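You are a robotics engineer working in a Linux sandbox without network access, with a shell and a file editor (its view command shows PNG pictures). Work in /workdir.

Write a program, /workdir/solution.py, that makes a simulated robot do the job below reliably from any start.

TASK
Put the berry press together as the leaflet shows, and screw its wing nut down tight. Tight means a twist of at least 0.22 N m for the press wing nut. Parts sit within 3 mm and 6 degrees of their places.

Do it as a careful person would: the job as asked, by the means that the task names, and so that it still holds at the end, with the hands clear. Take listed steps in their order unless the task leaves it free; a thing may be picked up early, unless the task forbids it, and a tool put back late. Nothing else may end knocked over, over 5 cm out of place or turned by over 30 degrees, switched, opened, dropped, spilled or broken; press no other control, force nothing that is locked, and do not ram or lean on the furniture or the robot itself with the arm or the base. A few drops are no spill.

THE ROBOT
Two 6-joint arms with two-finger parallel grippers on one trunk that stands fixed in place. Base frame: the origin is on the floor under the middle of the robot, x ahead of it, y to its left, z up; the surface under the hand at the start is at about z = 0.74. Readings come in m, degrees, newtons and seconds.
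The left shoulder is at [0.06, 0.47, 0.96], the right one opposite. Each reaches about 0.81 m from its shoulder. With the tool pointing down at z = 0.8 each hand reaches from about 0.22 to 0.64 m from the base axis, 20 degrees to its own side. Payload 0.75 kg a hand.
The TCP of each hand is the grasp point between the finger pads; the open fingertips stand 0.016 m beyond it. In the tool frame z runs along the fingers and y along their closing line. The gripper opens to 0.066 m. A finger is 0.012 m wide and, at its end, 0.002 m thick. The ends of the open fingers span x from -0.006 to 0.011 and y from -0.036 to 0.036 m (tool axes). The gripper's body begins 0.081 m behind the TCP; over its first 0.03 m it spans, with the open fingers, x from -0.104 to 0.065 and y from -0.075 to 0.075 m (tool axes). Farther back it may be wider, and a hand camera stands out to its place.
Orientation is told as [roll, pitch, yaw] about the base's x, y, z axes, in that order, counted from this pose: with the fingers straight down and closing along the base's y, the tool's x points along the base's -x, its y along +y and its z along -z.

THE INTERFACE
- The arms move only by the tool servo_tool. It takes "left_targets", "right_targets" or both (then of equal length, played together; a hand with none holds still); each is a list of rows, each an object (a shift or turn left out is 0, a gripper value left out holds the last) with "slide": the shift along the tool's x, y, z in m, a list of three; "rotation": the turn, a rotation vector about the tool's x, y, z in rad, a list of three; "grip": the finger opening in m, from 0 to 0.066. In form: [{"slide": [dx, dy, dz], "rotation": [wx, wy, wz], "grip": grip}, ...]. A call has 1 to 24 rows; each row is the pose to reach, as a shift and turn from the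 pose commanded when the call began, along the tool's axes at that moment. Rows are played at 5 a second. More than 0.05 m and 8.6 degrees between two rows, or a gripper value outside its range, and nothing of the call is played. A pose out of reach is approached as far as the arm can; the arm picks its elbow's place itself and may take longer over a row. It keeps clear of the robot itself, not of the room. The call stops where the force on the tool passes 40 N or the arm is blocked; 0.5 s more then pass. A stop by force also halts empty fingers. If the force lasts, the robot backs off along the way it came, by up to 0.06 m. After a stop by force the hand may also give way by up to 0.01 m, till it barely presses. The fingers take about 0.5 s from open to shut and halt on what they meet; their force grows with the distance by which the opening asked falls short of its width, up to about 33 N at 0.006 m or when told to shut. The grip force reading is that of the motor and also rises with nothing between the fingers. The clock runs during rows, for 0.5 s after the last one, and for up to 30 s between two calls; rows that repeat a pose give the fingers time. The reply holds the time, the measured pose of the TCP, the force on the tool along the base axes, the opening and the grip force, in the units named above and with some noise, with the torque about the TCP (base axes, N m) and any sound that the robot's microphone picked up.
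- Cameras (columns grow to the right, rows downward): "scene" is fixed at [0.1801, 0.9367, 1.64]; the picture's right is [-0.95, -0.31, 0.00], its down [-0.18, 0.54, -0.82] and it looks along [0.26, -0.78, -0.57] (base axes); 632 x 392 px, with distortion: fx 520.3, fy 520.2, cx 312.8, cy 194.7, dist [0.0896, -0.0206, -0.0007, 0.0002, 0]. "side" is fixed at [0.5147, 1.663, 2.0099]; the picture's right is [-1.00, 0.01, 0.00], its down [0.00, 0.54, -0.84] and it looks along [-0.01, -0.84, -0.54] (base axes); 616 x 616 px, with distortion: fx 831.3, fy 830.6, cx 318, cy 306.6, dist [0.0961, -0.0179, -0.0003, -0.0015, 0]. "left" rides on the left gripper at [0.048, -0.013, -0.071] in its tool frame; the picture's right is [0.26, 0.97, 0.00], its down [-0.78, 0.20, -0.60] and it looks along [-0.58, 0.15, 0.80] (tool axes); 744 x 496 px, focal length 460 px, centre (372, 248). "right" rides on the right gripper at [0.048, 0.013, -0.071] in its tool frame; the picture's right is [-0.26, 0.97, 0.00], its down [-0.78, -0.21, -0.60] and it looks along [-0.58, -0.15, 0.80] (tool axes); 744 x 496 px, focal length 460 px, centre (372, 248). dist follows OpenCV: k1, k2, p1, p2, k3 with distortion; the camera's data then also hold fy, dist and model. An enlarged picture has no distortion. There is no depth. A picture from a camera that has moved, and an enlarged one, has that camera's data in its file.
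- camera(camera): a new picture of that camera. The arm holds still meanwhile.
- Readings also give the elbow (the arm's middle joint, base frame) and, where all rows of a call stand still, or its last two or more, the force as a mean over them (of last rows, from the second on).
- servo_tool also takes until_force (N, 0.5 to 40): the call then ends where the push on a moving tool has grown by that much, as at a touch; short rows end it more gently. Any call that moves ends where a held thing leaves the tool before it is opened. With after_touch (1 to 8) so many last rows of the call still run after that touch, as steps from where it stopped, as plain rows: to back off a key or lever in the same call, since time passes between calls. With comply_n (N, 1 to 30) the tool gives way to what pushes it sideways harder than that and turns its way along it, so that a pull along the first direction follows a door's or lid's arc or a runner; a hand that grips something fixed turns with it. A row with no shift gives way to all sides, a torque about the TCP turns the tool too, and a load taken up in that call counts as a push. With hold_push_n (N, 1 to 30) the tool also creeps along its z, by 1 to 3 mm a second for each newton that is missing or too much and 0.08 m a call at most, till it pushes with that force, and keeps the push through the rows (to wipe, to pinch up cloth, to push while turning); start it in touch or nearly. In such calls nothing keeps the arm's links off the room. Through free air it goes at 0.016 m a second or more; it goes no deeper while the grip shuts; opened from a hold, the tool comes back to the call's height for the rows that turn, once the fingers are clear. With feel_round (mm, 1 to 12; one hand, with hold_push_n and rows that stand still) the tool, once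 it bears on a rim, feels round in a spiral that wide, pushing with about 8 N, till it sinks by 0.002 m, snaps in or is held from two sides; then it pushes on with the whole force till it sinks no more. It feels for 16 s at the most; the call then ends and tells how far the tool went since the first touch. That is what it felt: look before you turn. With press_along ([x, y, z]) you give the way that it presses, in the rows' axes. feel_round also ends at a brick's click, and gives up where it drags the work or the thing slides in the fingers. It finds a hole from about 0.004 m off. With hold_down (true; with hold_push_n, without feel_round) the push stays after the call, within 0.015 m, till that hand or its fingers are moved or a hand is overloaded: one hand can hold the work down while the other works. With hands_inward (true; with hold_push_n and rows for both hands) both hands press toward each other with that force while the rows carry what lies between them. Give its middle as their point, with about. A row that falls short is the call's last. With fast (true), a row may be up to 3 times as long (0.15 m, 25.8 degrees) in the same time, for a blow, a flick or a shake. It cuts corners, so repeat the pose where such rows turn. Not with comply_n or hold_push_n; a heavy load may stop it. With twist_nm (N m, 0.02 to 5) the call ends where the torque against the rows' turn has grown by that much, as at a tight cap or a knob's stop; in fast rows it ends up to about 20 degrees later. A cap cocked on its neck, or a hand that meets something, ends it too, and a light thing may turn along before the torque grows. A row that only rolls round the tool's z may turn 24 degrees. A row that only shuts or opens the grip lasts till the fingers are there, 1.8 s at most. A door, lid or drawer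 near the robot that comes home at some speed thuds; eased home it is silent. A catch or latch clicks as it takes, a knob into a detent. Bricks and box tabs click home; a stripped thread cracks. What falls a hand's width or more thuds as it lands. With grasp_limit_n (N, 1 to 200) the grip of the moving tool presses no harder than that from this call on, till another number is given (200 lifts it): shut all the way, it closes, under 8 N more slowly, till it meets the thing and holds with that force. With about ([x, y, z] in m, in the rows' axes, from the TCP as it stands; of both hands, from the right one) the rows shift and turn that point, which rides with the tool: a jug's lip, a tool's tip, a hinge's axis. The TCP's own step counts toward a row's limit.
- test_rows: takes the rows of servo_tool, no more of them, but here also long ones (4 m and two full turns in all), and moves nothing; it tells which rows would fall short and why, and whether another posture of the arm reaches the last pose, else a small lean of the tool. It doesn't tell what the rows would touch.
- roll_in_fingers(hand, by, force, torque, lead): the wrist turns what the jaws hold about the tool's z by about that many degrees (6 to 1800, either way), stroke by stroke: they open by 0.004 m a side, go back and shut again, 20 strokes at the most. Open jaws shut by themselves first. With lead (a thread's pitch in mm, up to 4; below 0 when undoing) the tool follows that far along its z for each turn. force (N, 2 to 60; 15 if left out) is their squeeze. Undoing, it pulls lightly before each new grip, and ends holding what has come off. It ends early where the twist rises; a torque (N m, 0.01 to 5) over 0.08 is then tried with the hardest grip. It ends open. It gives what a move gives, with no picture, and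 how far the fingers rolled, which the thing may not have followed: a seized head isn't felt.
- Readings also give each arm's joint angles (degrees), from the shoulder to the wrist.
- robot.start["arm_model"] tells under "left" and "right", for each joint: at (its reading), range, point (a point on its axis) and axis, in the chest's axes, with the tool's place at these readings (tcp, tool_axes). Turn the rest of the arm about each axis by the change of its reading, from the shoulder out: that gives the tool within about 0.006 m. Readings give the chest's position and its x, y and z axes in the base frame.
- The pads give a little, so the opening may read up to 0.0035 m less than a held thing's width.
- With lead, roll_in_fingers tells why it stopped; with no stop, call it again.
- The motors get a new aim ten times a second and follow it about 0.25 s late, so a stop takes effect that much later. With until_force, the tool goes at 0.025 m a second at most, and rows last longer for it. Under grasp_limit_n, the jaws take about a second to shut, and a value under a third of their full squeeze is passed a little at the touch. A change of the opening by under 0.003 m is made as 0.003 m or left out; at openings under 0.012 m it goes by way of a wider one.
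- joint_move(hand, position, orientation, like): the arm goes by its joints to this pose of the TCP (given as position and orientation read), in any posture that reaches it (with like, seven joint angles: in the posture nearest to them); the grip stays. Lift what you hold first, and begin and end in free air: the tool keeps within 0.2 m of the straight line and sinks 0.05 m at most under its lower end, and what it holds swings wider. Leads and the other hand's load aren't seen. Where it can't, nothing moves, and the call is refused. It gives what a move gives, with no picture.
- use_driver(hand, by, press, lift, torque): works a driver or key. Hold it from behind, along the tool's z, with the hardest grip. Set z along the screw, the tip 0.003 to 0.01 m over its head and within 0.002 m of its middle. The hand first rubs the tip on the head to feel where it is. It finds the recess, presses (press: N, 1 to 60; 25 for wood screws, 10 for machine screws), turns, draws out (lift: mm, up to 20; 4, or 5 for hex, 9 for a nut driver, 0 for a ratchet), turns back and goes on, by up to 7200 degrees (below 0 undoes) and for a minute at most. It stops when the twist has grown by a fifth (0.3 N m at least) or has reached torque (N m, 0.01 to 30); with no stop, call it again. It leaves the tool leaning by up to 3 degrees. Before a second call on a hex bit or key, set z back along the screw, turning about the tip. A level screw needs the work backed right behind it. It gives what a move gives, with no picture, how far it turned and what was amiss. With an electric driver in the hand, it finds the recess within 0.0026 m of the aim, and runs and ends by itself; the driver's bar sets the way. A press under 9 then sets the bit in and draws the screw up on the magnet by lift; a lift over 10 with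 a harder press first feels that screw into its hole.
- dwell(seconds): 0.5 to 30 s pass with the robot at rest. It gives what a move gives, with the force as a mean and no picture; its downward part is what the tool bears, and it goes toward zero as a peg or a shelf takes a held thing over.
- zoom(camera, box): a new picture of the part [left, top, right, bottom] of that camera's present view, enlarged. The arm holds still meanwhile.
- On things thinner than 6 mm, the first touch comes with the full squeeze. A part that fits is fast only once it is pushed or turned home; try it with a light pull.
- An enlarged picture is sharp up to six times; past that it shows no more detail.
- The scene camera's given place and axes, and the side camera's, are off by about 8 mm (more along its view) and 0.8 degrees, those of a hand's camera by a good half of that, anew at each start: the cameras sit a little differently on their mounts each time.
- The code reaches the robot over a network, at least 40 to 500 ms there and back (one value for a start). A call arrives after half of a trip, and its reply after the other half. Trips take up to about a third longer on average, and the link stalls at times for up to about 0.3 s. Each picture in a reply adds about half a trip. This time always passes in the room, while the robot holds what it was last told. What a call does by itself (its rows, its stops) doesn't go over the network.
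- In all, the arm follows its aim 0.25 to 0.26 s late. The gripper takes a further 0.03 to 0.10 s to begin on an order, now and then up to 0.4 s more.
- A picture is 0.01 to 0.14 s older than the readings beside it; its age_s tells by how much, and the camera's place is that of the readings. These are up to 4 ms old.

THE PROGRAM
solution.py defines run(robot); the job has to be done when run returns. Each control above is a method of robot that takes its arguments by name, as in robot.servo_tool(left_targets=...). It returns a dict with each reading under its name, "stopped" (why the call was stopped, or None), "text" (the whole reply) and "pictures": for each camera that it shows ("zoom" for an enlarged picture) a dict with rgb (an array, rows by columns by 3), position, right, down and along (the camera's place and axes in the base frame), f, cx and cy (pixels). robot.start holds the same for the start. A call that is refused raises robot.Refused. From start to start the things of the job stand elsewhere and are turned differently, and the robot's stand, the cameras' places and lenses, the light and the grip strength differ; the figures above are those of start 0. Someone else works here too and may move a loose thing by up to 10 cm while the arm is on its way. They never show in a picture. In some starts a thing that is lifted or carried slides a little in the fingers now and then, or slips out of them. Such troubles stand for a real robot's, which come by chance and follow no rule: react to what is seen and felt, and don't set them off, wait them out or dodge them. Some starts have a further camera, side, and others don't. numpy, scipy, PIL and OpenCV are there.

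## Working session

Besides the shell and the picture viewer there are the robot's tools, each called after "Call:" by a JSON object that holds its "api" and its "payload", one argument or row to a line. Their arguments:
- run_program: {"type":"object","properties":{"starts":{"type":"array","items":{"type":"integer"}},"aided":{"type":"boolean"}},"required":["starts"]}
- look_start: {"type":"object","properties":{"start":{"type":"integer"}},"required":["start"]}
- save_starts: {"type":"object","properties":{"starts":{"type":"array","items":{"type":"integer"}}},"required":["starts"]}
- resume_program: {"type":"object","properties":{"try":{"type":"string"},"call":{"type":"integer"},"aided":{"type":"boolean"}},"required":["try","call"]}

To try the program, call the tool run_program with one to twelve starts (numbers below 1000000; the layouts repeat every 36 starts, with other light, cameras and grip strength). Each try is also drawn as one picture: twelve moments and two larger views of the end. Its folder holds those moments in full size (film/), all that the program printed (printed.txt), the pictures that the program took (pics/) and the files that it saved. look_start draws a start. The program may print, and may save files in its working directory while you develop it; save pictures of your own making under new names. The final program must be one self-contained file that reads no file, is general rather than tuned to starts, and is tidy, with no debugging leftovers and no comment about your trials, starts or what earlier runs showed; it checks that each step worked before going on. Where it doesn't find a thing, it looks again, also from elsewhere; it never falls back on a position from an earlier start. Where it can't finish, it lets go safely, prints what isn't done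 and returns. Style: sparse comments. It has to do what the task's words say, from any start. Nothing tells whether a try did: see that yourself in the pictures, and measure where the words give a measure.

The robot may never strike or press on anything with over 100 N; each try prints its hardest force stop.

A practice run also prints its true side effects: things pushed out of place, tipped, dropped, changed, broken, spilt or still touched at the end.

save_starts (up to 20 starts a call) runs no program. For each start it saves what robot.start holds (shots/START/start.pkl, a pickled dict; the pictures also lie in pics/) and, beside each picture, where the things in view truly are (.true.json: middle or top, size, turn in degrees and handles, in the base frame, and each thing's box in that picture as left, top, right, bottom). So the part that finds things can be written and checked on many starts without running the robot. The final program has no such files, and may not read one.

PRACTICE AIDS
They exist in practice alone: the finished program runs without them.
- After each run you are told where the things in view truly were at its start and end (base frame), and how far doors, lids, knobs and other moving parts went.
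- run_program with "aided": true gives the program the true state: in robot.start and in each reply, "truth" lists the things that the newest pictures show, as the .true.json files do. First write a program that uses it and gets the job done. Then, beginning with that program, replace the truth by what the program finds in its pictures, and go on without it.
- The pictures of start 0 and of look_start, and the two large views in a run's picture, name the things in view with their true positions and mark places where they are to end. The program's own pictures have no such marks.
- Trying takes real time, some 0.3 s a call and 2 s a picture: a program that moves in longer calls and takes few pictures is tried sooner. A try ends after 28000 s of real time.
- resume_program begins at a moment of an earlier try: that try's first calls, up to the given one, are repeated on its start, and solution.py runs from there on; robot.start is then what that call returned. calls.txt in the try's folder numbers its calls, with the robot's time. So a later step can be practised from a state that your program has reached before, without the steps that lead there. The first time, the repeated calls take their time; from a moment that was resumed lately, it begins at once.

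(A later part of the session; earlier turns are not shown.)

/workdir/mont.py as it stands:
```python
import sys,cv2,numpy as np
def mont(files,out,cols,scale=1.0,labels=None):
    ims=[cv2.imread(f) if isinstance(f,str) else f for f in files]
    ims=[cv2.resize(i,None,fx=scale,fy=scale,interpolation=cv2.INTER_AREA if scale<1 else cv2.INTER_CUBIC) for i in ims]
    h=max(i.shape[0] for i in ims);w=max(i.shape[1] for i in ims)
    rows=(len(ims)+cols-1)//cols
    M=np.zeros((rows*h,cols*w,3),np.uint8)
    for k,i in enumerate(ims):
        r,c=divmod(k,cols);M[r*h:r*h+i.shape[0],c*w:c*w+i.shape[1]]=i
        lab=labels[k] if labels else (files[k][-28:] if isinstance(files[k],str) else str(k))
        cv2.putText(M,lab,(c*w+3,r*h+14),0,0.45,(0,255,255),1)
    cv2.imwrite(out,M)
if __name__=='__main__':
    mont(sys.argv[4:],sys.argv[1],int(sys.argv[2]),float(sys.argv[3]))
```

View /workdir/tmp/m1.png

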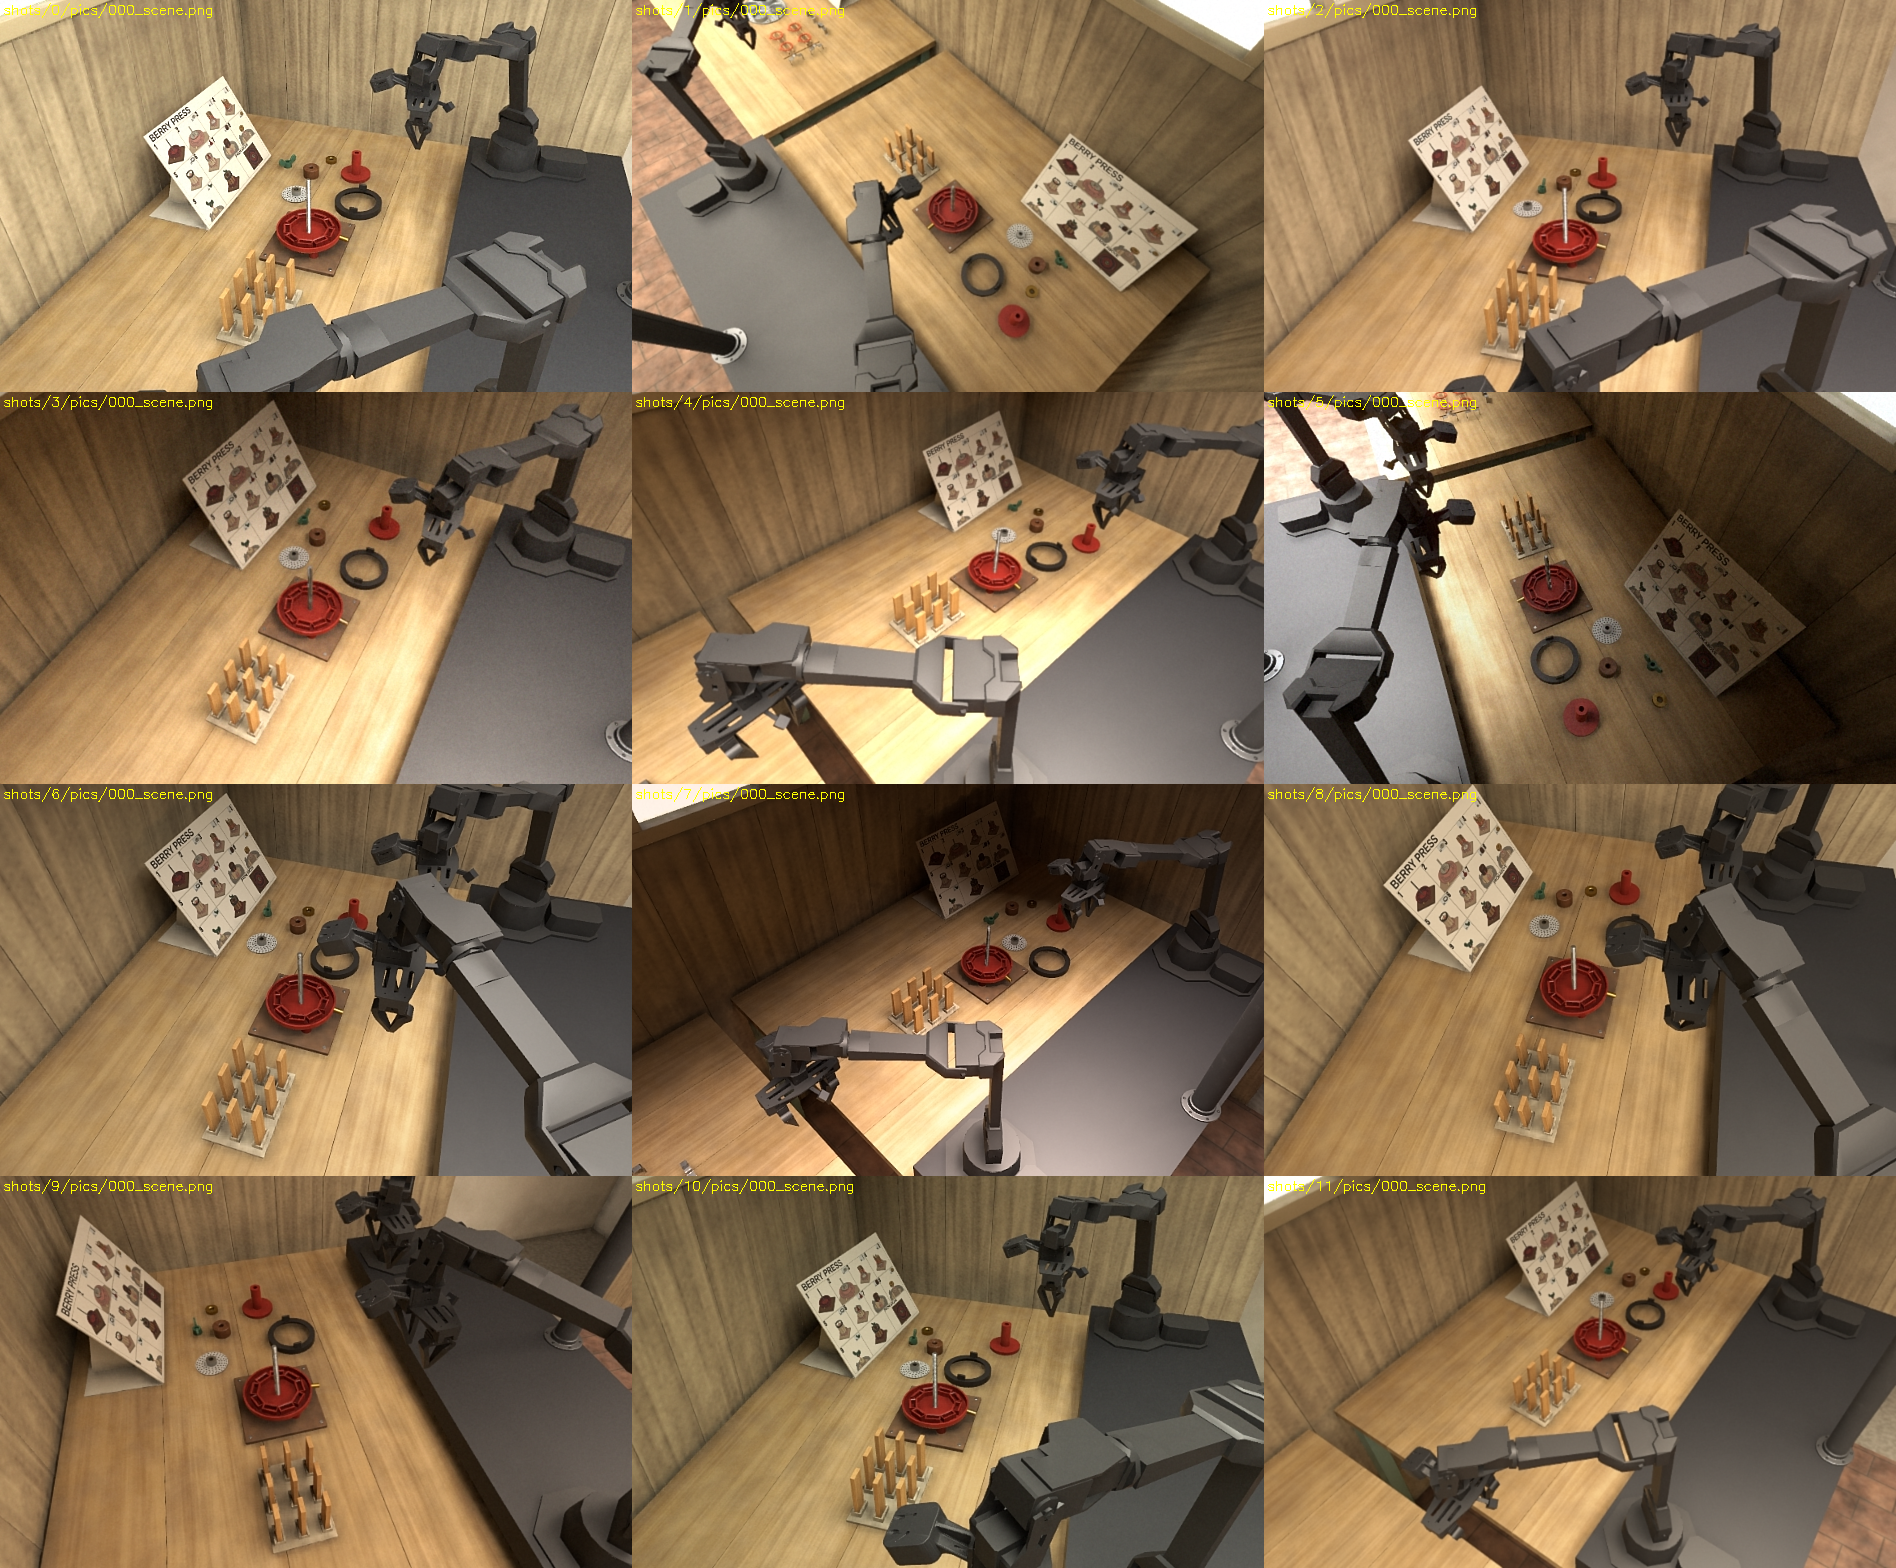

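```bash
cd /workdir; cat > tab.py <<'E'
import json,glob,pickle,numpy as np
for s in range(36):
    T={}
    for f in glob.glob(f'shots/{s}/pics/*.true.json'):
        for t in json.load(open(f))['things']:
            T[(t['name'],tuple(t['centre']))]=t
    st=[t for k,t in T.items() if k[0]=='press stave']
    P=pickle.load(open(f'shots/{s}/start.pkl','rb'))
    c=np.mean([t['centre'] for t in st],0)
    o=f"{s:2d} n={len(st)} rack {c.round(3)} y{st[0]['yaw']:.0f} "
    for n in ['drain grid','basket hoop','pressing plate','pressing block','thrust collar','press wing nut']:
        for k,t in T.items():
            if k[0]==n: o+=f"|{n.split()[-1]} {t['centre'][0]:.3f},{t['centre'][1]:.3f},{t['yaw']:.0f} "
    print(o, set(k[0] for k in T)-{'drain grid','basket hoop','pressing plate','pressing block','thrust collar','press wing nut','press stave'})
for s in range(36):
    P=pickle.load(open(f'shots/{s}/start.pkl','rb'))
    print(s,P['left_position'],P['right_position'],P['chest position'],P['arm_model']['left']['point'][1],P['arm_model']['right']['point'][1],{c:(p['rgb'].shape[:2],p['f']) for c,p in P['pictures'].items()},P['pictures']['scene']['position'])
E
python3 tab.py
```

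```text
 0 n=9 rack [0.55  0.22  0.803] y-90 |grid 0.641,-0.251,-78 |hoop 0.449,-0.254,-88 |plate 0.497,-0.409,-74 |block 0.632,-0.366,-81 |collar 0.597,-0.468,-83 |nut 0.724,-0.395,-124  set()
 1 n=9 rack [0.55  0.22  0.803] y-90 |grid 0.658,-0.255,-110 |hoop 0.467,-0.276,-84 |plate 0.447,-0.441,-94 |block 0.622,-0.365,-88 |collar 0.552,-0.413,-57 |nut 0.694,-0.400,-106  set()
 2 n=9 rack [0.55  0.22  0.803] y-90 |grid 0.696,-0.226,-97 |hoop 0.489,-0.270,-94 |plate 0.513,-0.436,-75 |block 0.624,-0.372,-95 |collar 0.611,-0.466,-109 |nut 0.685,-0.333,-90  set()
 3 n=9 rack [0.55  0.22  0.803] y-90 |grid 0.667,-0.220,-86 |hoop 0.466,-0.263,-84 |plate 0.475,-0.445,-60 |block 0.637,-0.312,-79 |collar 0.683,-0.459,-119 |nut 0.709,-0.368,-95  set()
 4 n=9 rack [0.55  0.22  0.803] y-90 |grid 0.662,-0.248,-123 |hoop 0.483,-0.259,-96 |plate 0.431,-0.417,-118 |block 0.607,-0.363,-107 |collar 0.664,-0.447,-108 |nut 0.743,-0.398,-102  set()
 5 n=9 rack [0.55  0.22  0.803] y-90 |grid 0.636,-0.236,-111 |hoop 0.458,-0.258,-99 |plate 0.460,-0.430,-79 |block 0.581,-0.345,-97 |collar 0.669,-0.478,-71 |nut 0.700,-0.388,-75  set()
 6 n=9 rack [0.55  0.22  0.803] y-90 |grid 0.721,-0.261,-78 |hoop 0.499,-0.252,-93 |plate 0.491,-0.428,-59 |block 0.642,-0.355,-93 |collar 0.636,-0.442,-62 |nut 0.756,-0.396,-84  set()
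 7 n=9 rack [0.55  0.22  0.803] y-90 |grid 0.558,-0.234,-82 |hoop 0.407,-0.236,-106 |plate 0.507,-0.429,-122 |block 0.681,-0.364,-67 |collar 0.651,-0.449,-127 |nut 0.697,-0.264,-105  set()
 8 n=9 rack [0.55  0.22  0.803] y-90 |grid 0.673,-0.263,-101 |hoop 0.424,-0.277,-94 |plate 0.470,-0.446,-101 |block 0.641,-0.373,-105 |collar 0.572,-0.432,-105 |nut 0.720,-0.380,-101  set()
 9 n=9 rack [0.55  0.22  0.803] y-90 |grid 0.680,-0.231,-120 |hoop 0.444,-0.279,-86 |plate 0.518,-0.431,-88 |block 0.637,-0.349,-108 |collar 0.656,-0.457,-75 |nut 0.707,-0.371,-86  set()
10 n=9 rack [0.55  0.22  0.803] y-90 |grid 0.649,-0.241,-57 |hoop 0.496,-0.267,-94 |plate 0.416,-0.433,-82 |block 0.620,-0.352,-65 |collar 0.676,-0.454,-79 |nut 0.701,-0.383,-87  set()
11 n=9 rack [0.55  0.22  0.803] y-90 |grid 0.650,-0.252,-66 |hoop 0.479,-0.263,-78 |plate 0.481,-0.419,-98 |block 0.620,-0.388,-90 |collar 0.603,-0.476,-85 |nut 0.717,-0.402,-85  set()
12 n=9 rack [0.55  0.22  0.803] y-90 |grid 0.671,-0.239,-94 |hoop 0.517,-0.258,-91 |plate 0.480,-0.444,-111 |block 0.593,-0.371,-89 |collar 0.588,-0.440,-103 |nut 0.704,-0.344,-114  set()
13 n=9 rack [0.55  0.22  0.803] y-90 |grid 0.653,-0.232,-82 |hoop 0.440,-0.269,-94 |plate 0.452,-0.456,-94 |block 0.603,-0.336,-75 |collar 0.579,-0.432,-101 |nut 0.692,-0.381,-90  set()
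14 n=9 rack [0.55  0.22  0.803] y-90 |grid 0.589,-0.256,-85 |hoop 0.446,-0.265,-95 |plate 0.449,-0.461,-114 |block 0.587,-0.368,-58 |collar 0.686,-0.454,-56 |nut 0.709,-0.324,-95  set()
15 n=9 rack [0.55  0.22  0.803] y-90 |grid 0.666,-0.252,-92 |hoop 0.501,-0.275,-71 |plate 0.420,-0.440,-104 |block 0.575,-0.412,-61 |collar 0.614,-0.490,-79 |nut 0.712,-0.369,-107  set()
16 n=9 rack [0.55  0.22  0.803] y-90 |grid 0.622,-0.251,-109 |hoop 0.461,-0.268,-106 |plate 0.465,-0.436,-123 |block 0.574,-0.404,-96 |collar 0.659,-0.425,-93 |nut 0.711,-0.350,-87  set()
17 n=9 rack [0.55  0.22  0.803] y-90 |grid 0.668,-0.253,-87 |hoop 0.483,-0.279,-57 |plate 0.516,-0.444,-101 |block 0.630,-0.366,-89 |collar 0.640,-0.449,-115 |nut 0.710,-0.350,-91  set()
18 n=9 rack [0.55  0.22  0.803] y-90 |grid 0.644,-0.212,-79 |hoop 0.493,-0.257,-89 |plate 0.436,-0.434,-59 |block 0.674,-0.348,-93 |collar 0.565,-0.453,-98 |nut 0.629,-0.445,-114  set()
19 n=9 rack [0.55  0.22  0.803] y-90 |grid 0.673,-0.246,-100 |hoop 0.411,-0.241,-111 |plate 0.389,-0.429,-68 |block 0.550,-0.289,-83 |collar 0.532,-0.433,-80 |nut 0.624,-0.435,-52  set()
20 n=9 rack [0.55  0.22  0.803] y-90 |grid 0.644,-0.248,-75 |hoop 0.482,-0.252,-96 |plate 0.517,-0.412,-80 |block 0.628,-0.381,-83 |collar 0.614,-0.449,-88 |nut 0.721,-0.363,-78  set()
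21 n=9 rack [0.55  0.22  0.803] y-90 |grid 0.603,-0.225,-99 |hoop 0.458,-0.264,-84 |plate 0.458,-0.413,-77 |block 0.609,-0.363,-97 |collar 0.649,-0.447,-60 |nut 0.704,-0.341,-103  set()
22 n=9 rack [0.55  0.22  0.803] y-90 |grid 0.548,-0.261,-98 |hoop 0.409,-0.248,-94 |plate 0.420,-0.440,-62 |block 0.682,-0.269,-110 |collar 0.614,-0.458,-72 |nut 0.716,-0.369,-81  set()
23 n=9 rack [0.55  0.22  0.803] y-90 |grid 0.678,-0.266,-89 |hoop 0.413,-0.288,-97 |plate 0.403,-0.446,-116 |block 0.565,-0.389,-53 |collar 0.576,-0.480,-71 |nut 0.652,-0.441,-59  set()
24 n=9 rack [0.55  0.22  0.803] y-90 |grid 0.630,-0.256,-89 |hoop 0.477,-0.259,-86 |plate 0.501,-0.421,-116 |block 0.629,-0.389,-81 |collar 0.674,-0.459,-107 |nut 0.705,-0.353,-101  set()
25 n=9 rack [0.55  0.22  0.803] y-90 |grid 0.650,-0.251,-86 |hoop 0.481,-0.255,-106 |plate 0.430,-0.438,-103 |block 0.685,-0.348,-86 |collar 0.530,-0.447,-52 |nut 0.601,-0.442,-118  set()
26 n=9 rack [0.55  0.22  0.803] y-90 |grid 0.618,-0.260,-93 |hoop 0.466,-0.286,-92 |plate 0.378,-0.443,-94 |block 0.621,-0.347,-92 |collar 0.532,-0.402,-73 |nut 0.671,-0.430,-99  set()
27 n=9 rack [0.55  0.22  0.803] y-90 |grid 0.683,-0.226,-124 |hoop 0.437,-0.270,-82 |plate 0.469,-0.443,-56 |block 0.633,-0.367,-64 |collar 0.691,-0.449,-105 |nut 0.701,-0.358,-86  set()
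28 n=9 rack [0.55  0.22  0.803] y-90 |grid 0.698,-0.244,-89 |hoop 0.437,-0.281,-101 |plate 0.514,-0.428,-92 |block 0.591,-0.305,-85 |collar 0.660,-0.429,-85 |nut 0.720,-0.392,-85  set()
29 n=9 rack [0.55  0.22  0.803] y-90 |grid 0.643,-0.257,-76 |hoop 0.432,-0.245,-109 |plate 0.452,-0.463,-121 |block 0.580,-0.397,-97 |collar 0.639,-0.468,-58 |nut 0.692,-0.391,-98  set()
30 n=9 rack [0.55  0.22  0.803] y-90 |grid 0.586,-0.246,-64 |hoop 0.409,-0.234,-111 |plate 0.408,-0.442,-123 |block 0.710,-0.312,-105 |collar 0.578,-0.462,-102 |nut 0.719,-0.411,-111  set()
31 n=9 rack [0.55  0.22  0.803] y-90 |grid 0.682,-0.250,-66 |hoop 0.419,-0.259,-77 |plate 0.460,-0.421,-74 |block 0.637,-0.364,-110 |collar 0.723,-0.445,-93 |nut 0.761,-0.361,-109  set()
32 n=9 rack [0.55  0.22  0.803] y-90 |grid 0.626,-0.260,-85 |hoop 0.439,-0.246,-109 |plate 0.465,-0.434,-74 |block 0.680,-0.381,-81 |collar 0.577,-0.427,-90 |nut 0.720,-0.268,-90  set()
33 n=9 rack [0.55  0.22  0.803] y-90 |grid 0.605,-0.248,-111 |hoop 0.413,-0.253,-108 |plate 0.437,-0.434,-83 |block 0.639,-0.394,-76 |collar 0.566,-0.418,-84 |nut 0.754,-0.313,-69  set()
34 n=9 rack [0.55  0.22  0.803] y-90 |grid 0.599,-0.220,-82 |hoop 0.383,-0.221,-114 |plate 0.426,-0.425,-92 |block 0.624,-0.364,-105 |collar 0.567,-0.438,-129 |nut 0.718,-0.382,-66  set()
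35 n=9 rack [0.55  0.22  0.803] y-90 |grid 0.670,-0.268,-87 |hoop 0.428,-0.252,-103 |plate 0.407,-0.419,-60 |block 0.574,-0.265,-87 |collar 0.763,-0.435,-107 |nut 0.758,-0.247,-106  set()
0 [0.3132, 0.7322, 1.0885] [0.2788, -0.0745, 1.0967] [0.0002, 0.0001, 0.9599] [0.06, 0.47, 0.0] [0.06, -0.47, 0.0] {'scene': ((392, 632), 520.3), 'right': ((496, 744), 460.0), 'left': ((496, 744), 460.0), 'side': ((616, 616), 831.3)} [0.1801 0.9367 1.64  ]
1 [0.3135, 0.7315, 1.086] [0.2695, -0.1047, 1.097] [-0.0002, 0.0, 0.9599] [0.06, 0.47, 0.0] [0.06, -0.47, 0.0] {'scene': ((392, 632), 370.6), 'right': ((496, 744), 460.0), 'left': ((496, 744), 460.0), 'side': ((616, 616), 637.8)} [ 0.1601 -0.4732  1.9241]
2 [0.3114, 0.7332, 1.0855] [0.2744, -0.0897, 1.0965] [-0.0, 0.0001, 0.9601] [0.06, 0.47, 0.0] [0.06, -0.47, 0.0] {'scene': ((392, 632), 520.3), 'right': ((496, 744), 460.0), 'left': ((496, 744), 460.0), 'side': ((616, 616), 583.8)} [0.2277 0.993  1.596 ]
3 [0.2414, 0.6661, 1.1206] [0.2711, -0.0996, 1.0965] [-0.0, -0.0, 0.9601] [0.06, 0.47, 0.0] [0.06, -0.47, 0.0] {'scene': ((392, 632), 520.3), 'right': ((496, 744), 460.0), 'left': ((496, 744), 460.0), 'side': ((616, 616), 437.4)} [0.1725 0.6657 1.8547]
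4 [0.3128, 0.732, 1.0882] [0.261, -0.125, 1.0979] [0.0, 0.0001, 0.9602] [0.06, 0.47, 0.0] [0.06, -0.47, 0.0] {'scene': ((392, 632), 430.1), 'right': ((496, 744), 460.0), 'left': ((496, 744), 460.0), 'side': ((616, 616), 831.3)} [-0.0859  0.7486  1.7204]
5 [0.3082, 0.1755, 1.0975] [0.2772, -0.0809, 1.0961] [-0.0002, -0.0, 0.96] [0.06, 0.47, 0.0] [0.06, -0.47, 0.0] {'scene': ((392, 632), 368.6), 'right': ((496, 744), 460.0), 'left': ((496, 744), 460.0), 'side': ((616, 616), 831.3)} [ 0.3509 -0.6468  1.7463]
6 [0.3072, 0.1769, 1.0974] [0.2792, -0.0737, 1.0964] [0.0001, -0.0001, 0.96] [0.06, 0.47, 0.0] [0.06, -0.47, 0.0] {'scene': ((392, 632), 439.7), 'right': ((496, 744), 460.0), 'left': ((496, 744), 460.0), 'side': ((616, 616), 831.3)} [0.2945 0.6123 1.6009]
7 [0.3117, 0.7331, 1.086] [0.2683, -0.1069, 1.0972] [-0.0002, -0.0, 0.9598] [0.06, 0.47, 0.0] [0.06, -0.47, 0.0] {'scene': ((392, 632), 520.3), 'right': ((496, 744), 460.0), 'left': ((496, 744), 460.0), 'side': ((616, 616), 831.3)} [-0.2552  0.9112  1.993 ]
8 [0.31, 0.1721, 1.1354] [0.272, -0.0972, 1.0969] [-0.0, -0.0, 0.9597] [0.06, 0.47, 0.0] [0.06, -0.47, 0.0] {'scene': ((392, 632), 424.9), 'right': ((496, 744), 460.0), 'left': ((496, 744), 460.0), 'side': ((616, 616), 551.1)} [0.3738 0.5255 1.6747]
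9 [0.3115, 0.169, 1.0972] [0.265, -0.1162, 1.097] [-0.0001, -0.0001, 0.96] [0.06, 0.47, 0.0] [0.06, -0.47, 0.0] {'scene': ((392, 632), 433.6), 'right': ((496, 744), 460.0), 'left': ((496, 744), 460.0), 'side': ((616, 616), 831.3)} [0.6205 0.6358 1.6115]
10 [0.2448, 0.6632, 1.1276] [0.2763, -0.0848, 1.0964] [-0.0, 0.0001, 0.9601] [0.06, 0.47, 0.0] [0.06, -0.47, 0.0] {'scene': ((392, 632), 520.3), 'right': ((496, 744), 460.0), 'left': ((496, 744), 460.0), 'side': ((616, 616), 831.3)} [0.2345 0.9392 1.6253]
11 [0.3149, 0.7299, 1.0888] [0.2762, -0.0857, 1.0968] [-0.0002, 0.0, 0.9601] [0.06, 0.47, 0.0] [0.06, -0.47, 0.0] {'scene': ((392, 632), 520.3), 'right': ((496, 744), 460.0), 'left': ((496, 744), 460.0), 'side': ((616, 616), 777.7)} [-0.0957  0.9826  1.9915]
12 [0.3124, 0.7323, 1.0857] [0.2771, -0.0827, 1.0963] [0.0001, 0.0001, 0.9601] [0.06, 0.47, 0.0] [0.06, -0.47, 0.0] {'scene': ((392, 632), 372.7), 'right': ((496, 744), 460.0), 'left': ((496, 744), 460.0), 'side': ((616, 616), 518.3)} [0.1389 0.9427 1.675 ]
13 [0.2986, 0.1904, 1.1325] [0.2649, -0.1156, 1.0974] [0.0002, 0.0002, 0.9599] [0.06, 0.47, 0.0] [0.06, -0.47, 0.0] {'scene': ((392, 632), 375.1), 'right': ((496, 744), 460.0), 'left': ((496, 744), 460.0), 'side': ((616, 616), 831.3)} [0.2738 0.4506 1.7174]
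14 [0.3134, 0.7317, 1.0864] [0.2604, -0.1263, 1.0972] [-0.0001, 0.0001, 0.9601] [0.06, 0.47, 0.0] [0.06, -0.47, 0.0] {'scene': ((392, 632), 303.6), 'right': ((496, 744), 460.0), 'left': ((496, 744), 460.0), 'side': ((616, 616), 719.2)} [ 0.2561 -0.4822  1.897 ]
15 [0.3115, 0.1683, 1.0971] [0.2764, -0.0814, 1.0965] [0.0001, -0.0, 0.96] [0.06, 0.47, 0.0] [0.06, -0.47, 0.0] {'scene': ((392, 632), 383.5), 'right': ((496, 744), 460.0), 'left': ((496, 744), 460.0), 'side': ((616, 616), 831.3)} [0.2451 0.4139 1.7088]
16 [0.3094, 0.1727, 1.0971] [0.2647, -0.117, 1.0974] [0.0001, -0.0001, 0.9602] [0.06, 0.47, 0.0] [0.06, -0.47, 0.0] {'scene': ((392, 632), 520.3), 'right': ((496, 744), 460.0), 'left': ((496, 744), 460.0), 'side': ((616, 616), 675.3)} [-0.3762  0.7689  2.1733]
17 [0.3093, 0.1729, 1.0969] [0.2757, -0.0865, 1.0967] [-0.0001, 0.0001, 0.9601] [0.06, 0.47, 0.0] [0.06, -0.47, 0.0] {'scene': ((392, 632), 395.2), 'right': ((496, 744), 460.0), 'left': ((496, 744), 460.0), 'side': ((616, 616), 831.3)} [0.6183 0.6278 1.5323]
18 [0.307, 0.1771, 1.138] [0.2684, -0.1087, 1.0968] [0.0001, 0.0, 0.9601] [0.06, 0.47, 0.0] [0.06, -0.47, 0.0] {'scene': ((392, 632), 520.3), 'right': ((496, 744), 460.0), 'left': ((496, 744), 460.0), 'side': ((616, 616), 831.3)} [-0.0531  0.9623  2.2049]
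19 [0.3062, 0.7385, 1.0904] [0.2699, -0.1041, 1.0969] [-0.0001, -0.0, 0.96] [0.06, 0.47, 0.0] [0.06, -0.47, 0.0] {'scene': ((392, 632), 520.3), 'right': ((496, 744), 460.0), 'left': ((496, 744), 460.0), 'side': ((616, 616), 684.8)} [-0.5174  1.3777  1.9092]
20 [0.3143, 0.7309, 1.0878] [0.2667, -0.1115, 1.0972] [0.0, -0.0003, 0.9601] [0.06, 0.47, 0.0] [0.06, -0.47, 0.0] {'scene': ((392, 632), 376.8), 'right': ((496, 744), 460.0), 'left': ((496, 744), 460.0), 'side': ((616, 616), 773.1)} [0.108  0.9197 1.6938]
21 [0.3104, 0.7341, 1.0906] [0.2798, -0.0698, 1.0962] [-0.0001, -0.0001, 0.96] [0.06, 0.47, 0.0] [0.06, -0.47, 0.0] {'scene': ((392, 632), 520.3), 'right': ((496, 744), 460.0), 'left': ((496, 744), 460.0), 'side': ((616, 616), 513.4)} [0.1283 0.6745 1.875 ]
22 [0.3073, 0.1766, 1.0975] [0.2641, -0.1171, 1.097] [-0.0, 0.0001, 0.96] [0.06, 0.47, 0.0] [0.06, -0.47, 0.0] {'scene': ((392, 632), 337.0), 'right': ((496, 744), 460.0), 'left': ((496, 744), 460.0), 'side': ((616, 616), 678.8)} [ 0.2467 -0.5968  1.7021]
23 [0.3163, 0.7287, 1.0895] [0.2748, -0.0891, 1.0964] [0.0001, 0.0, 0.9602] [0.06, 0.47, 0.0] [0.06, -0.47, 0.0] {'scene': ((392, 632), 520.3), 'right': ((496, 744), 460.0), 'left': ((496, 744), 460.0), 'side': ((616, 616), 451.6)} [0.0962 0.7383 1.7991]
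24 [0.3156, 0.7295, 1.0876] [0.2735, -0.092, 1.0971] [0.0, -0.0, 0.9599] [0.06, 0.47, 0.0] [0.06, -0.47, 0.0] {'scene': ((392, 632), 520.3), 'right': ((496, 744), 460.0), 'left': ((496, 744), 460.0), 'side': ((616, 616), 533.2)} [-0.0833  0.6326  1.8207]
25 [0.2454, 0.6624, 1.1338] [0.2709, -0.1001, 1.0974] [-0.0, 0.0, 0.96] [0.06, 0.47, 0.0] [0.06, -0.47, 0.0] {'scene': ((392, 632), 309.8), 'right': ((496, 744), 460.0), 'left': ((496, 744), 460.0), 'side': ((616, 616), 831.3)} [ 0.2727 -0.5645  1.8458]
26 [0.3091, 0.1739, 1.0975] [0.278, -0.0765, 1.0964] [-0.0001, 0.0001, 0.96] [0.06, 0.47, 0.0] [0.06, -0.47, 0.0] {'scene': ((392, 632), 374.5), 'right': ((496, 744), 460.0), 'left': ((496, 744), 460.0), 'side': ((616, 616), 538.4)} [0.2662 0.4181 1.7232]
27 [0.3111, 0.7332, 1.0878] [0.2783, -0.077, 1.0958] [-0.0002, 0.0001, 0.96] [0.06, 0.47, 0.0] [0.06, -0.47, 0.0] {'scene': ((392, 632), 520.3), 'right': ((496, 744), 460.0), 'left': ((496, 744), 460.0), 'side': ((616, 616), 510.6)} [0.0946 0.694  1.897 ]
28 [0.302, 0.1857, 1.0974] [0.2708, -0.1008, 1.0967] [0.0003, 0.0001, 0.9599] [0.06, 0.47, 0.0] [0.06, -0.47, 0.0] {'scene': ((392, 632), 436.4), 'right': ((496, 744), 460.0), 'left': ((496, 744), 460.0), 'side': ((616, 616), 539.7)} [0.3589 0.5439 1.647 ]
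29 [0.3157, 0.7287, 1.0874] [0.2708, -0.1031, 1.0964] [0.0001, -0.0, 0.96] [0.06, 0.47, 0.0] [0.06, -0.47, 0.0] {'scene': ((392, 632), 520.3), 'right': ((496, 744), 460.0), 'left': ((496, 744), 460.0), 'side': ((616, 616), 831.3)} [0.3676 1.0644 1.5898]
30 [0.3088, 0.1737, 1.0974] [0.2763, -0.0837, 1.0967] [-0.0002, 0.0, 0.96] [0.06, 0.47, 0.0] [0.06, -0.47, 0.0] {'scene': ((392, 632), 418.7), 'right': ((496, 744), 460.0), 'left': ((496, 744), 460.0), 'side': ((616, 616), 831.3)} [0.231  0.6409 1.4846]
31 [0.3132, 0.7321, 1.0879] [0.27, -0.1043, 1.1232] [0.0001, -0.0001, 0.9599] [0.06, 0.47, 0.0] [0.06, -0.47, 0.0] {'scene': ((392, 632), 520.3), 'right': ((496, 744), 460.0), 'left': ((496, 744), 460.0), 'side': ((616, 616), 799.6)} [-0.0349  1.1079  1.9628]
32 [0.3149, 0.73, 1.0875] [0.2792, -0.0742, 1.0968] [-0.0001, 0.0001, 0.9599] [0.06, 0.47, 0.0] [0.06, -0.47, 0.0] {'scene': ((392, 632), 520.3), 'right': ((496, 744), 460.0), 'left': ((496, 744), 460.0), 'side': ((616, 616), 509.9)} [-0.1119  0.6371  1.7611]
33 [0.3147, 0.73, 1.0883] [0.267, -0.1103, 1.0972] [-0.0002, -0.0001, 0.9599] [0.06, 0.47, 0.0] [0.06, -0.47, 0.0] {'scene': ((392, 632), 331.6), 'right': ((496, 744), 460.0), 'left': ((496, 744), 460.0), 'side': ((616, 616), 831.3)} [ 0.2649 -0.6399  1.8318]
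34 [0.3099, 0.7346, 1.0864] [0.2799, -0.0701, 1.0965] [0.0002, 0.0001, 0.9601] [0.06, 0.47, 0.0] [0.06, -0.47, 0.0] {'scene': ((392, 632), 515.3), 'right': ((496, 744), 460.0), 'left': ((496, 744), 460.0), 'side': ((616, 616), 831.3)} [-0.2358  0.6541  1.7017]
35 [0.3065, 0.7381, 1.0866] [0.2744, -0.0897, 1.0972] [-0.0001, 0.0001, 0.9602] [0.06, 0.47, 0.0] [0.06, -0.47, 0.0] {'scene': ((392, 632), 520.3), 'right': ((496, 744), 460.0), 'left': ((496, 744), 460.0), 'side': ((616, 616), 470.3)} [-0.2856  0.9702  1.9293]
```

```bash
cd /workdir; cat > solution.py <<'E'
import numpy as np
def run(robot):
    for cam,box in [('scene',[1020-632-2,130,1200-632+2,295])]:
        r=robot.zoom(camera=cam,box=box)
        print(r['text'])
        print({k:v for k,v in r['pictures']['zoom'].items() if k!='rgb'}, r['pictures']['zoom']['rgb'].shape)
    r=robot.zoom(camera='scene',box=[280,170,360,250])
    r=robot.zoom(camera='scene',box=[310,210,450,340])
    r=robot.zoom(camera='scene',box=[240,115,320,190])
    print([a for a in dir(robot) if not a.startswith('_')])
E
```

```text
(no output)
```

Call:
{"api": "run_program", "payload": {
  "starts": [1],
  "aided": true
}}

```text
start 1: the program ran to its end; ended at 1 s after 4 calls; force stops 0; side effects: none; picture: runs/003_start1/film.png
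truly, at the start (base frame, m): press stave middle [0.502, 0.284, 0.803], turned -90.0 degrees; press stave middle [0.502, 0.22, 0.803], turned -90.0 degrees; press stave middle [0.502, 0.156, 0.803], turned -90.0 degrees; press stave middle [0.55, 0.284, 0.803], turned -90.0 degrees; press stave middle [0.55, 0.22, 0.803], turned -90.0 degrees; press stave middle [0.55, 0.156, 0.803], turned -90.0 degrees; press stave middle [0.598, 0.284, 0.803], turned -90.0 degrees; press stave middle [0.598, 0.22, 0.803], turned -90.0 degrees; press stave middle [0.598, 0.156, 0.803], turned -90.0 degrees; drain grid middle [0.658, -0.255, 0.75], turned -110.0 degrees; basket hoop middle [0.467, -0.276, 0.758], turned -84.0 degrees; pressing plate middle [0.447, -0.441, 0.783], turned -94.0 degrees; pressing block middle [0.622, -0.365, 0.756], turned -88.0 degrees; thrust collar middle [0.552, -0.413, 0.745], turned -57.0 degrees; press wing nut middle [0.694, -0.4, 0.758], turned -106.0 degrees
truly, at the end (base frame, m): press stave middle [0.502, 0.284, 0.803], turned -90.0 degrees; press stave middle [0.502, 0.22, 0.803], turned -90.0 degrees; press stave middle [0.502, 0.156, 0.803], turned -90.0 degrees; press stave middle [0.55, 0.284, 0.803], turned -90.0 degrees; press stave middle [0.55, 0.22, 0.803], turned -90.0 degrees; press stave middle [0.55, 0.156, 0.803], turned -90.0 degrees; press stave middle [0.598, 0.284, 0.803], turned -90.0 degrees; press stave middle [0.598, 0.22, 0.803], turned -90.0 degrees; press stave middle [0.598, 0.156, 0.803], turned -90.0 degrees; drain grid middle [0.658, -0.255, 0.75], turned -110.0 degrees; basket hoop middle [0.467, -0.276, 0.758], turned -84.0 degrees; pressing plate middle [0.447, -0.441, 0.783], turned -94.0 degrees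; pressing block middle [0.622, -0.365, 0.756], turned -88.0 degrees; thrust collar middle [0.552, -0.413, 0.745], turned -57.0 degrees; press wing nut middle [0.694, -0.4, 0.758], turned -106.0 degrees
2.38 times; it has an f, cx and cy of its own
{'position': array([ 0.1601, -0.4732,  1.9241]), 'right': array([ 0.7757, -0.6311,  0.    ]), 'down': array([-0.5505, -0.6766, -0.489 ]), 'along': array([ 0.3086,  0.3793, -0.8723]), 'f': 881.6, 'cx': -65.5, 'cy': 152.8, 'age_s': 0.047} (389, 632, 3)
['Refused', 'start']
```

```bash
cd /workdir; ls -R runs/003_start1; cat runs/003_start1/calls.txt; python3 mont.py tmp/m1.png 2 1.5 runs/003_start1/pics/00[1-4]*.png
```

```text
runs/003_start1:
calls.txt
film
film.png
pics
printed.txt
solution.py

runs/003_start1/film:
00_0s.png
01_0s.png
02_0s.png
03_0s.png
04_0s.png
05_0s.png
06_1s.png
07_1s.png
08_1s.png
09_1s.png
10_1s.png
11_1s.png

runs/003_start1/pics:
000_left.json
000_left.png
000_right.json
000_right.png
000_scene.json
000_scene.png
000_side.json
000_side.png
001_zoom.json
001_zoom.png
002_zoom.json
002_zoom.png
003_zoom.json
003_zoom.png
004_zoom.json
004_zoom.png
1 0.1 s zoom
2 0.4 s zoom
3 0.7 s zoom
4 0.9 s zoom
```

View /workdir/tmp/m1.png

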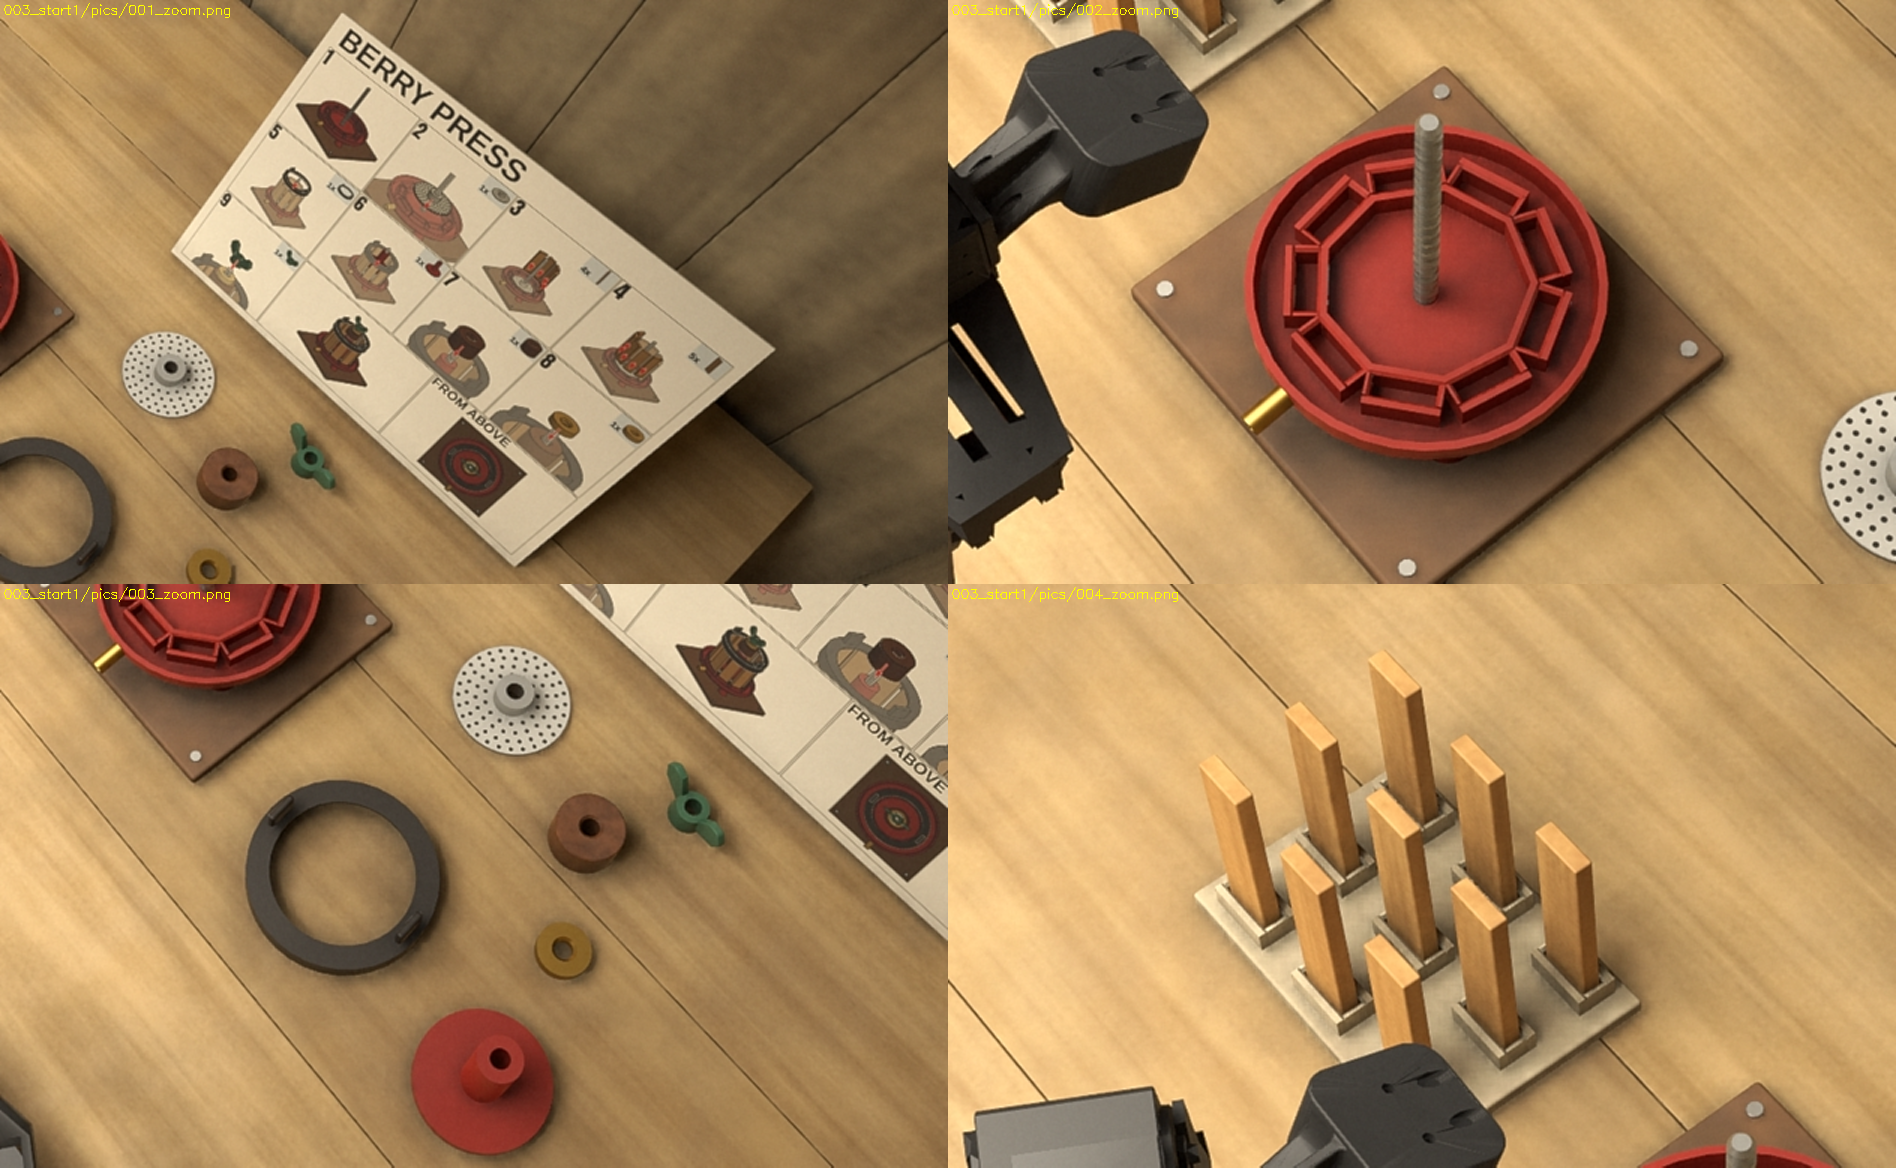

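```bash
cd /workdir; cat > solution.py <<'E'
import numpy as np, pickle
def run(robot):
    r=robot.joint_move(hand='right',position=[0.48,-0.28,1.08],orientation=[0,-22,15])
    print(r['text'])
    r=robot.camera(camera='right')
    print(r.keys())
    for x in (130,290,450):
        for y in (90,200,310):
            r=robot.zoom(camera='right',box=[x,y,x+195,y+130])
    r=robot.servo_tool(right_targets=[{'slide':[0,0,-0.02]}])
    print(r['text']); print(r.keys(), r['pictures'].keys())
    r=robot.test_rows(right_targets=[{'slide':[0,0,-0.02]},{'slide':[-0.5,0,0.2]}])
    print(r)
E
```

```text
(no output)
```

Call:
{"api": "run_program", "payload": {
  "starts": [0]
}}

```text
start 0: the program ran to its end; ended at 5 s after 13 calls; force stops 0; side effects: none; picture: runs/004_start0/film.png
truly, at the start (base frame, m): press stave middle [0.502, 0.284, 0.803], turned -90.0 degrees; press stave middle [0.502, 0.22, 0.803], turned -90.0 degrees; press stave middle [0.502, 0.156, 0.803], turned -90.0 degrees; press stave middle [0.55, 0.284, 0.803], turned -90.0 degrees; press stave middle [0.55, 0.22, 0.803], turned -90.0 degrees; press stave middle [0.55, 0.156, 0.803], turned -90.0 degrees; press stave middle [0.598, 0.284, 0.803], turned -90.0 degrees; press stave middle [0.598, 0.22, 0.803], turned -90.0 degrees; press stave middle [0.598, 0.156, 0.803], turned -90.0 degrees; drain grid middle [0.641, -0.251, 0.75], turned -78.0 degrees; basket hoop middle [0.449, -0.254, 0.758], turned -88.0 degrees; pressing plate middle [0.497, -0.409, 0.783], turned -74.0 degrees; pressing block middle [0.632, -0.366, 0.756], turned -81.0 degrees; thrust collar middle [0.597, -0.468, 0.745], turned -83.0 degrees; press wing nut middle [0.724, -0.395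, 0.758], turned -124.0 degrees
truly, at the end (base frame, m): press stave middle [0.502, 0.284, 0.803], turned -90.0 degrees; press stave middle [0.502, 0.22, 0.803], turned -90.0 degrees; press stave middle [0.502, 0.156, 0.803], turned -90.0 degrees; press stave middle [0.55, 0.284, 0.803], turned -90.0 degrees; press stave middle [0.55, 0.22, 0.803], turned -90.0 degrees; press stave middle [0.55, 0.156, 0.803], turned -90.0 degrees; press stave middle [0.598, 0.284, 0.803], turned -90.0 degrees; press stave middle [0.598, 0.22, 0.803], turned -90.0 degrees; press stave middle [0.598, 0.156, 0.803], turned -90.0 degrees; drain grid middle [0.641, -0.251, 0.75], turned -78.0 degrees; basket hoop middle [0.449, -0.254, 0.758], turned -88.0 degrees; pressing plate middle [0.497, -0.409, 0.783], turned -74.0 degrees; pressing block middle [0.632, -0.366, 0.756], turned -81.0 degrees; thrust collar middle [0.597, -0.468, 0.745], turned -83.0 degrees; press wing nut middle [0.724, -0.395, 0.758], turned -124.0 degrees
time_s: 1.5
left_position: [0.3132, 0.7322, 1.0885]
left_orientation: [-1.1, 1.1, 0.2]
left_force: [-0.9, -0.5, -0.1]
left_ft_torque: [0.06, -0.06, 0.02]
left_gripper_width: 0.066
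left_finger_force: 0.1
left_joint angles: [-45.9, 2.3, 0.0, 81.9, -0.1, 97.5, -45.8]
left_elbow: [0.1099, 0.5207, 1.2569]
right_position: [0.4813, -0.2777, 1.0662]
right_orientation: [-0.3, -19.8, 14.9]
right_force: [11.3, 7.2, 3.2]
right_ft_torque: [-0.01, 0.15, -0.1]
right_gripper_width: 0.066
right_finger_force: 0.0
right_joint angles: [26.3, 7.2, 0.0, 82.0, -4.3, 71.5, 12.1]
right_elbow: [0.147, -0.4271, 1.25]
chest position: [0.0002, 0.0001, 0.9599]
chest axes: [[1.0, 0.0, 0.0], [0.0, 1.0, 0.0], [0.0, 0.0, 1.0]]
dict_keys(['stopped', 'text', 'taken', 'pictures'])
time_s: 4.9
left_position: [0.3132, 0.7322, 1.0885]
left_orientation: [-1.1, 1.2, 0.2]
left_force: [-0.1, -0.2, 0.1]
left_ft_torque: [-0.01, -0.02, 0.04]
left_gripper_width: 0.066
left_finger_force: 0.0
left_joint angles: [-45.9, 2.3, 0.0, 81.9, -0.1, 97.5, -45.8]
left_elbow: [0.1099, 0.5207, 1.2569]
right_position: [0.4739, -0.2818, 1.0791]
right_orientation: [-0.4, -19.3, 14.8]
right_force: [2.1, 0.6, -3.2]
right_ft_torque: [0.09, -0.07, -0.06]
right_gripper_width: 0.066
right_finger_force: 0.0
right_joint angles: [26.3, 6.0, 0.0, 81.1, -4.3, 74.1, 12.0]
right_elbow: [0.141, -0.43, 1.2518]
right joints allow a turn about the tool's z of: [160.0, -180.0]
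chest position: [0.0002, 0.0001, 0.9599]
chest axes: [[1.0, 0.0, 0.0], [0.0, 1.0, 0.0], [0.0, 0.0, 1.0]]
dict_keys(['stopped', 'text', 'time_s', 'left_position', 'left_orientation', 'left_force', 'left_ft_torque', 'left_gripper_width', 'left_finger_force', 'left_joint angles', 'left_elbow', 'right_position', 'right_orientation', 'right_force', 'right_ft_torque', 'right_gripper_width', 'right_finger_force', 'right_joint angles', 'right_elbow', "right joints allow a turn about the tool's z of", 'chest position', 'chest axes', 'pictures']) dict_keys([])
{'stopped': None, 'text': 'right hand would fall short: row 2 (row 2: the arm is stretched; short by 0.414 m and 0.0 degrees; no clear posture reaches the last pose from here)', 'right hand would fall short': 'row 2 (row 2: the arm is stretched; short by 0.414 m and 0.0 degrees; no clear posture reaches the last pose from here)', 'pictures': {}}
```

```bash
cd /workdir; ls runs/004_start0/pics; python3 - <<'E'
import cv2,glob
from mont import mont
fs=sorted(glob.glob('runs/004_start0/pics/0*zoom.png'))
ims=[cv2.imread(f)[::-1,::-1].copy() for f in fs]
order=[8,5,2,7,4,1,6,3,0]
mont([ims[i] for i in order],'tmp/m1.png',3,0.85)
E
```

```text
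000_left.json
000_left.png
000_right.json
000_right.png
000_scene.json
000_scene.png
000_side.json
000_side.png
002_right.json
002_right.png
003_zoom.json
003_zoom.png
004_zoom.json
004_zoom.png
005_zoom.json
005_zoom.png
006_zoom.json
006_zoom.png
007_zoom.json
007_zoom.png
008_zoom.json
008_zoom.png
009_zoom.json
009_zoom.png
010_zoom.json
010_zoom.png
011_zoom.json
011_zoom.png
```

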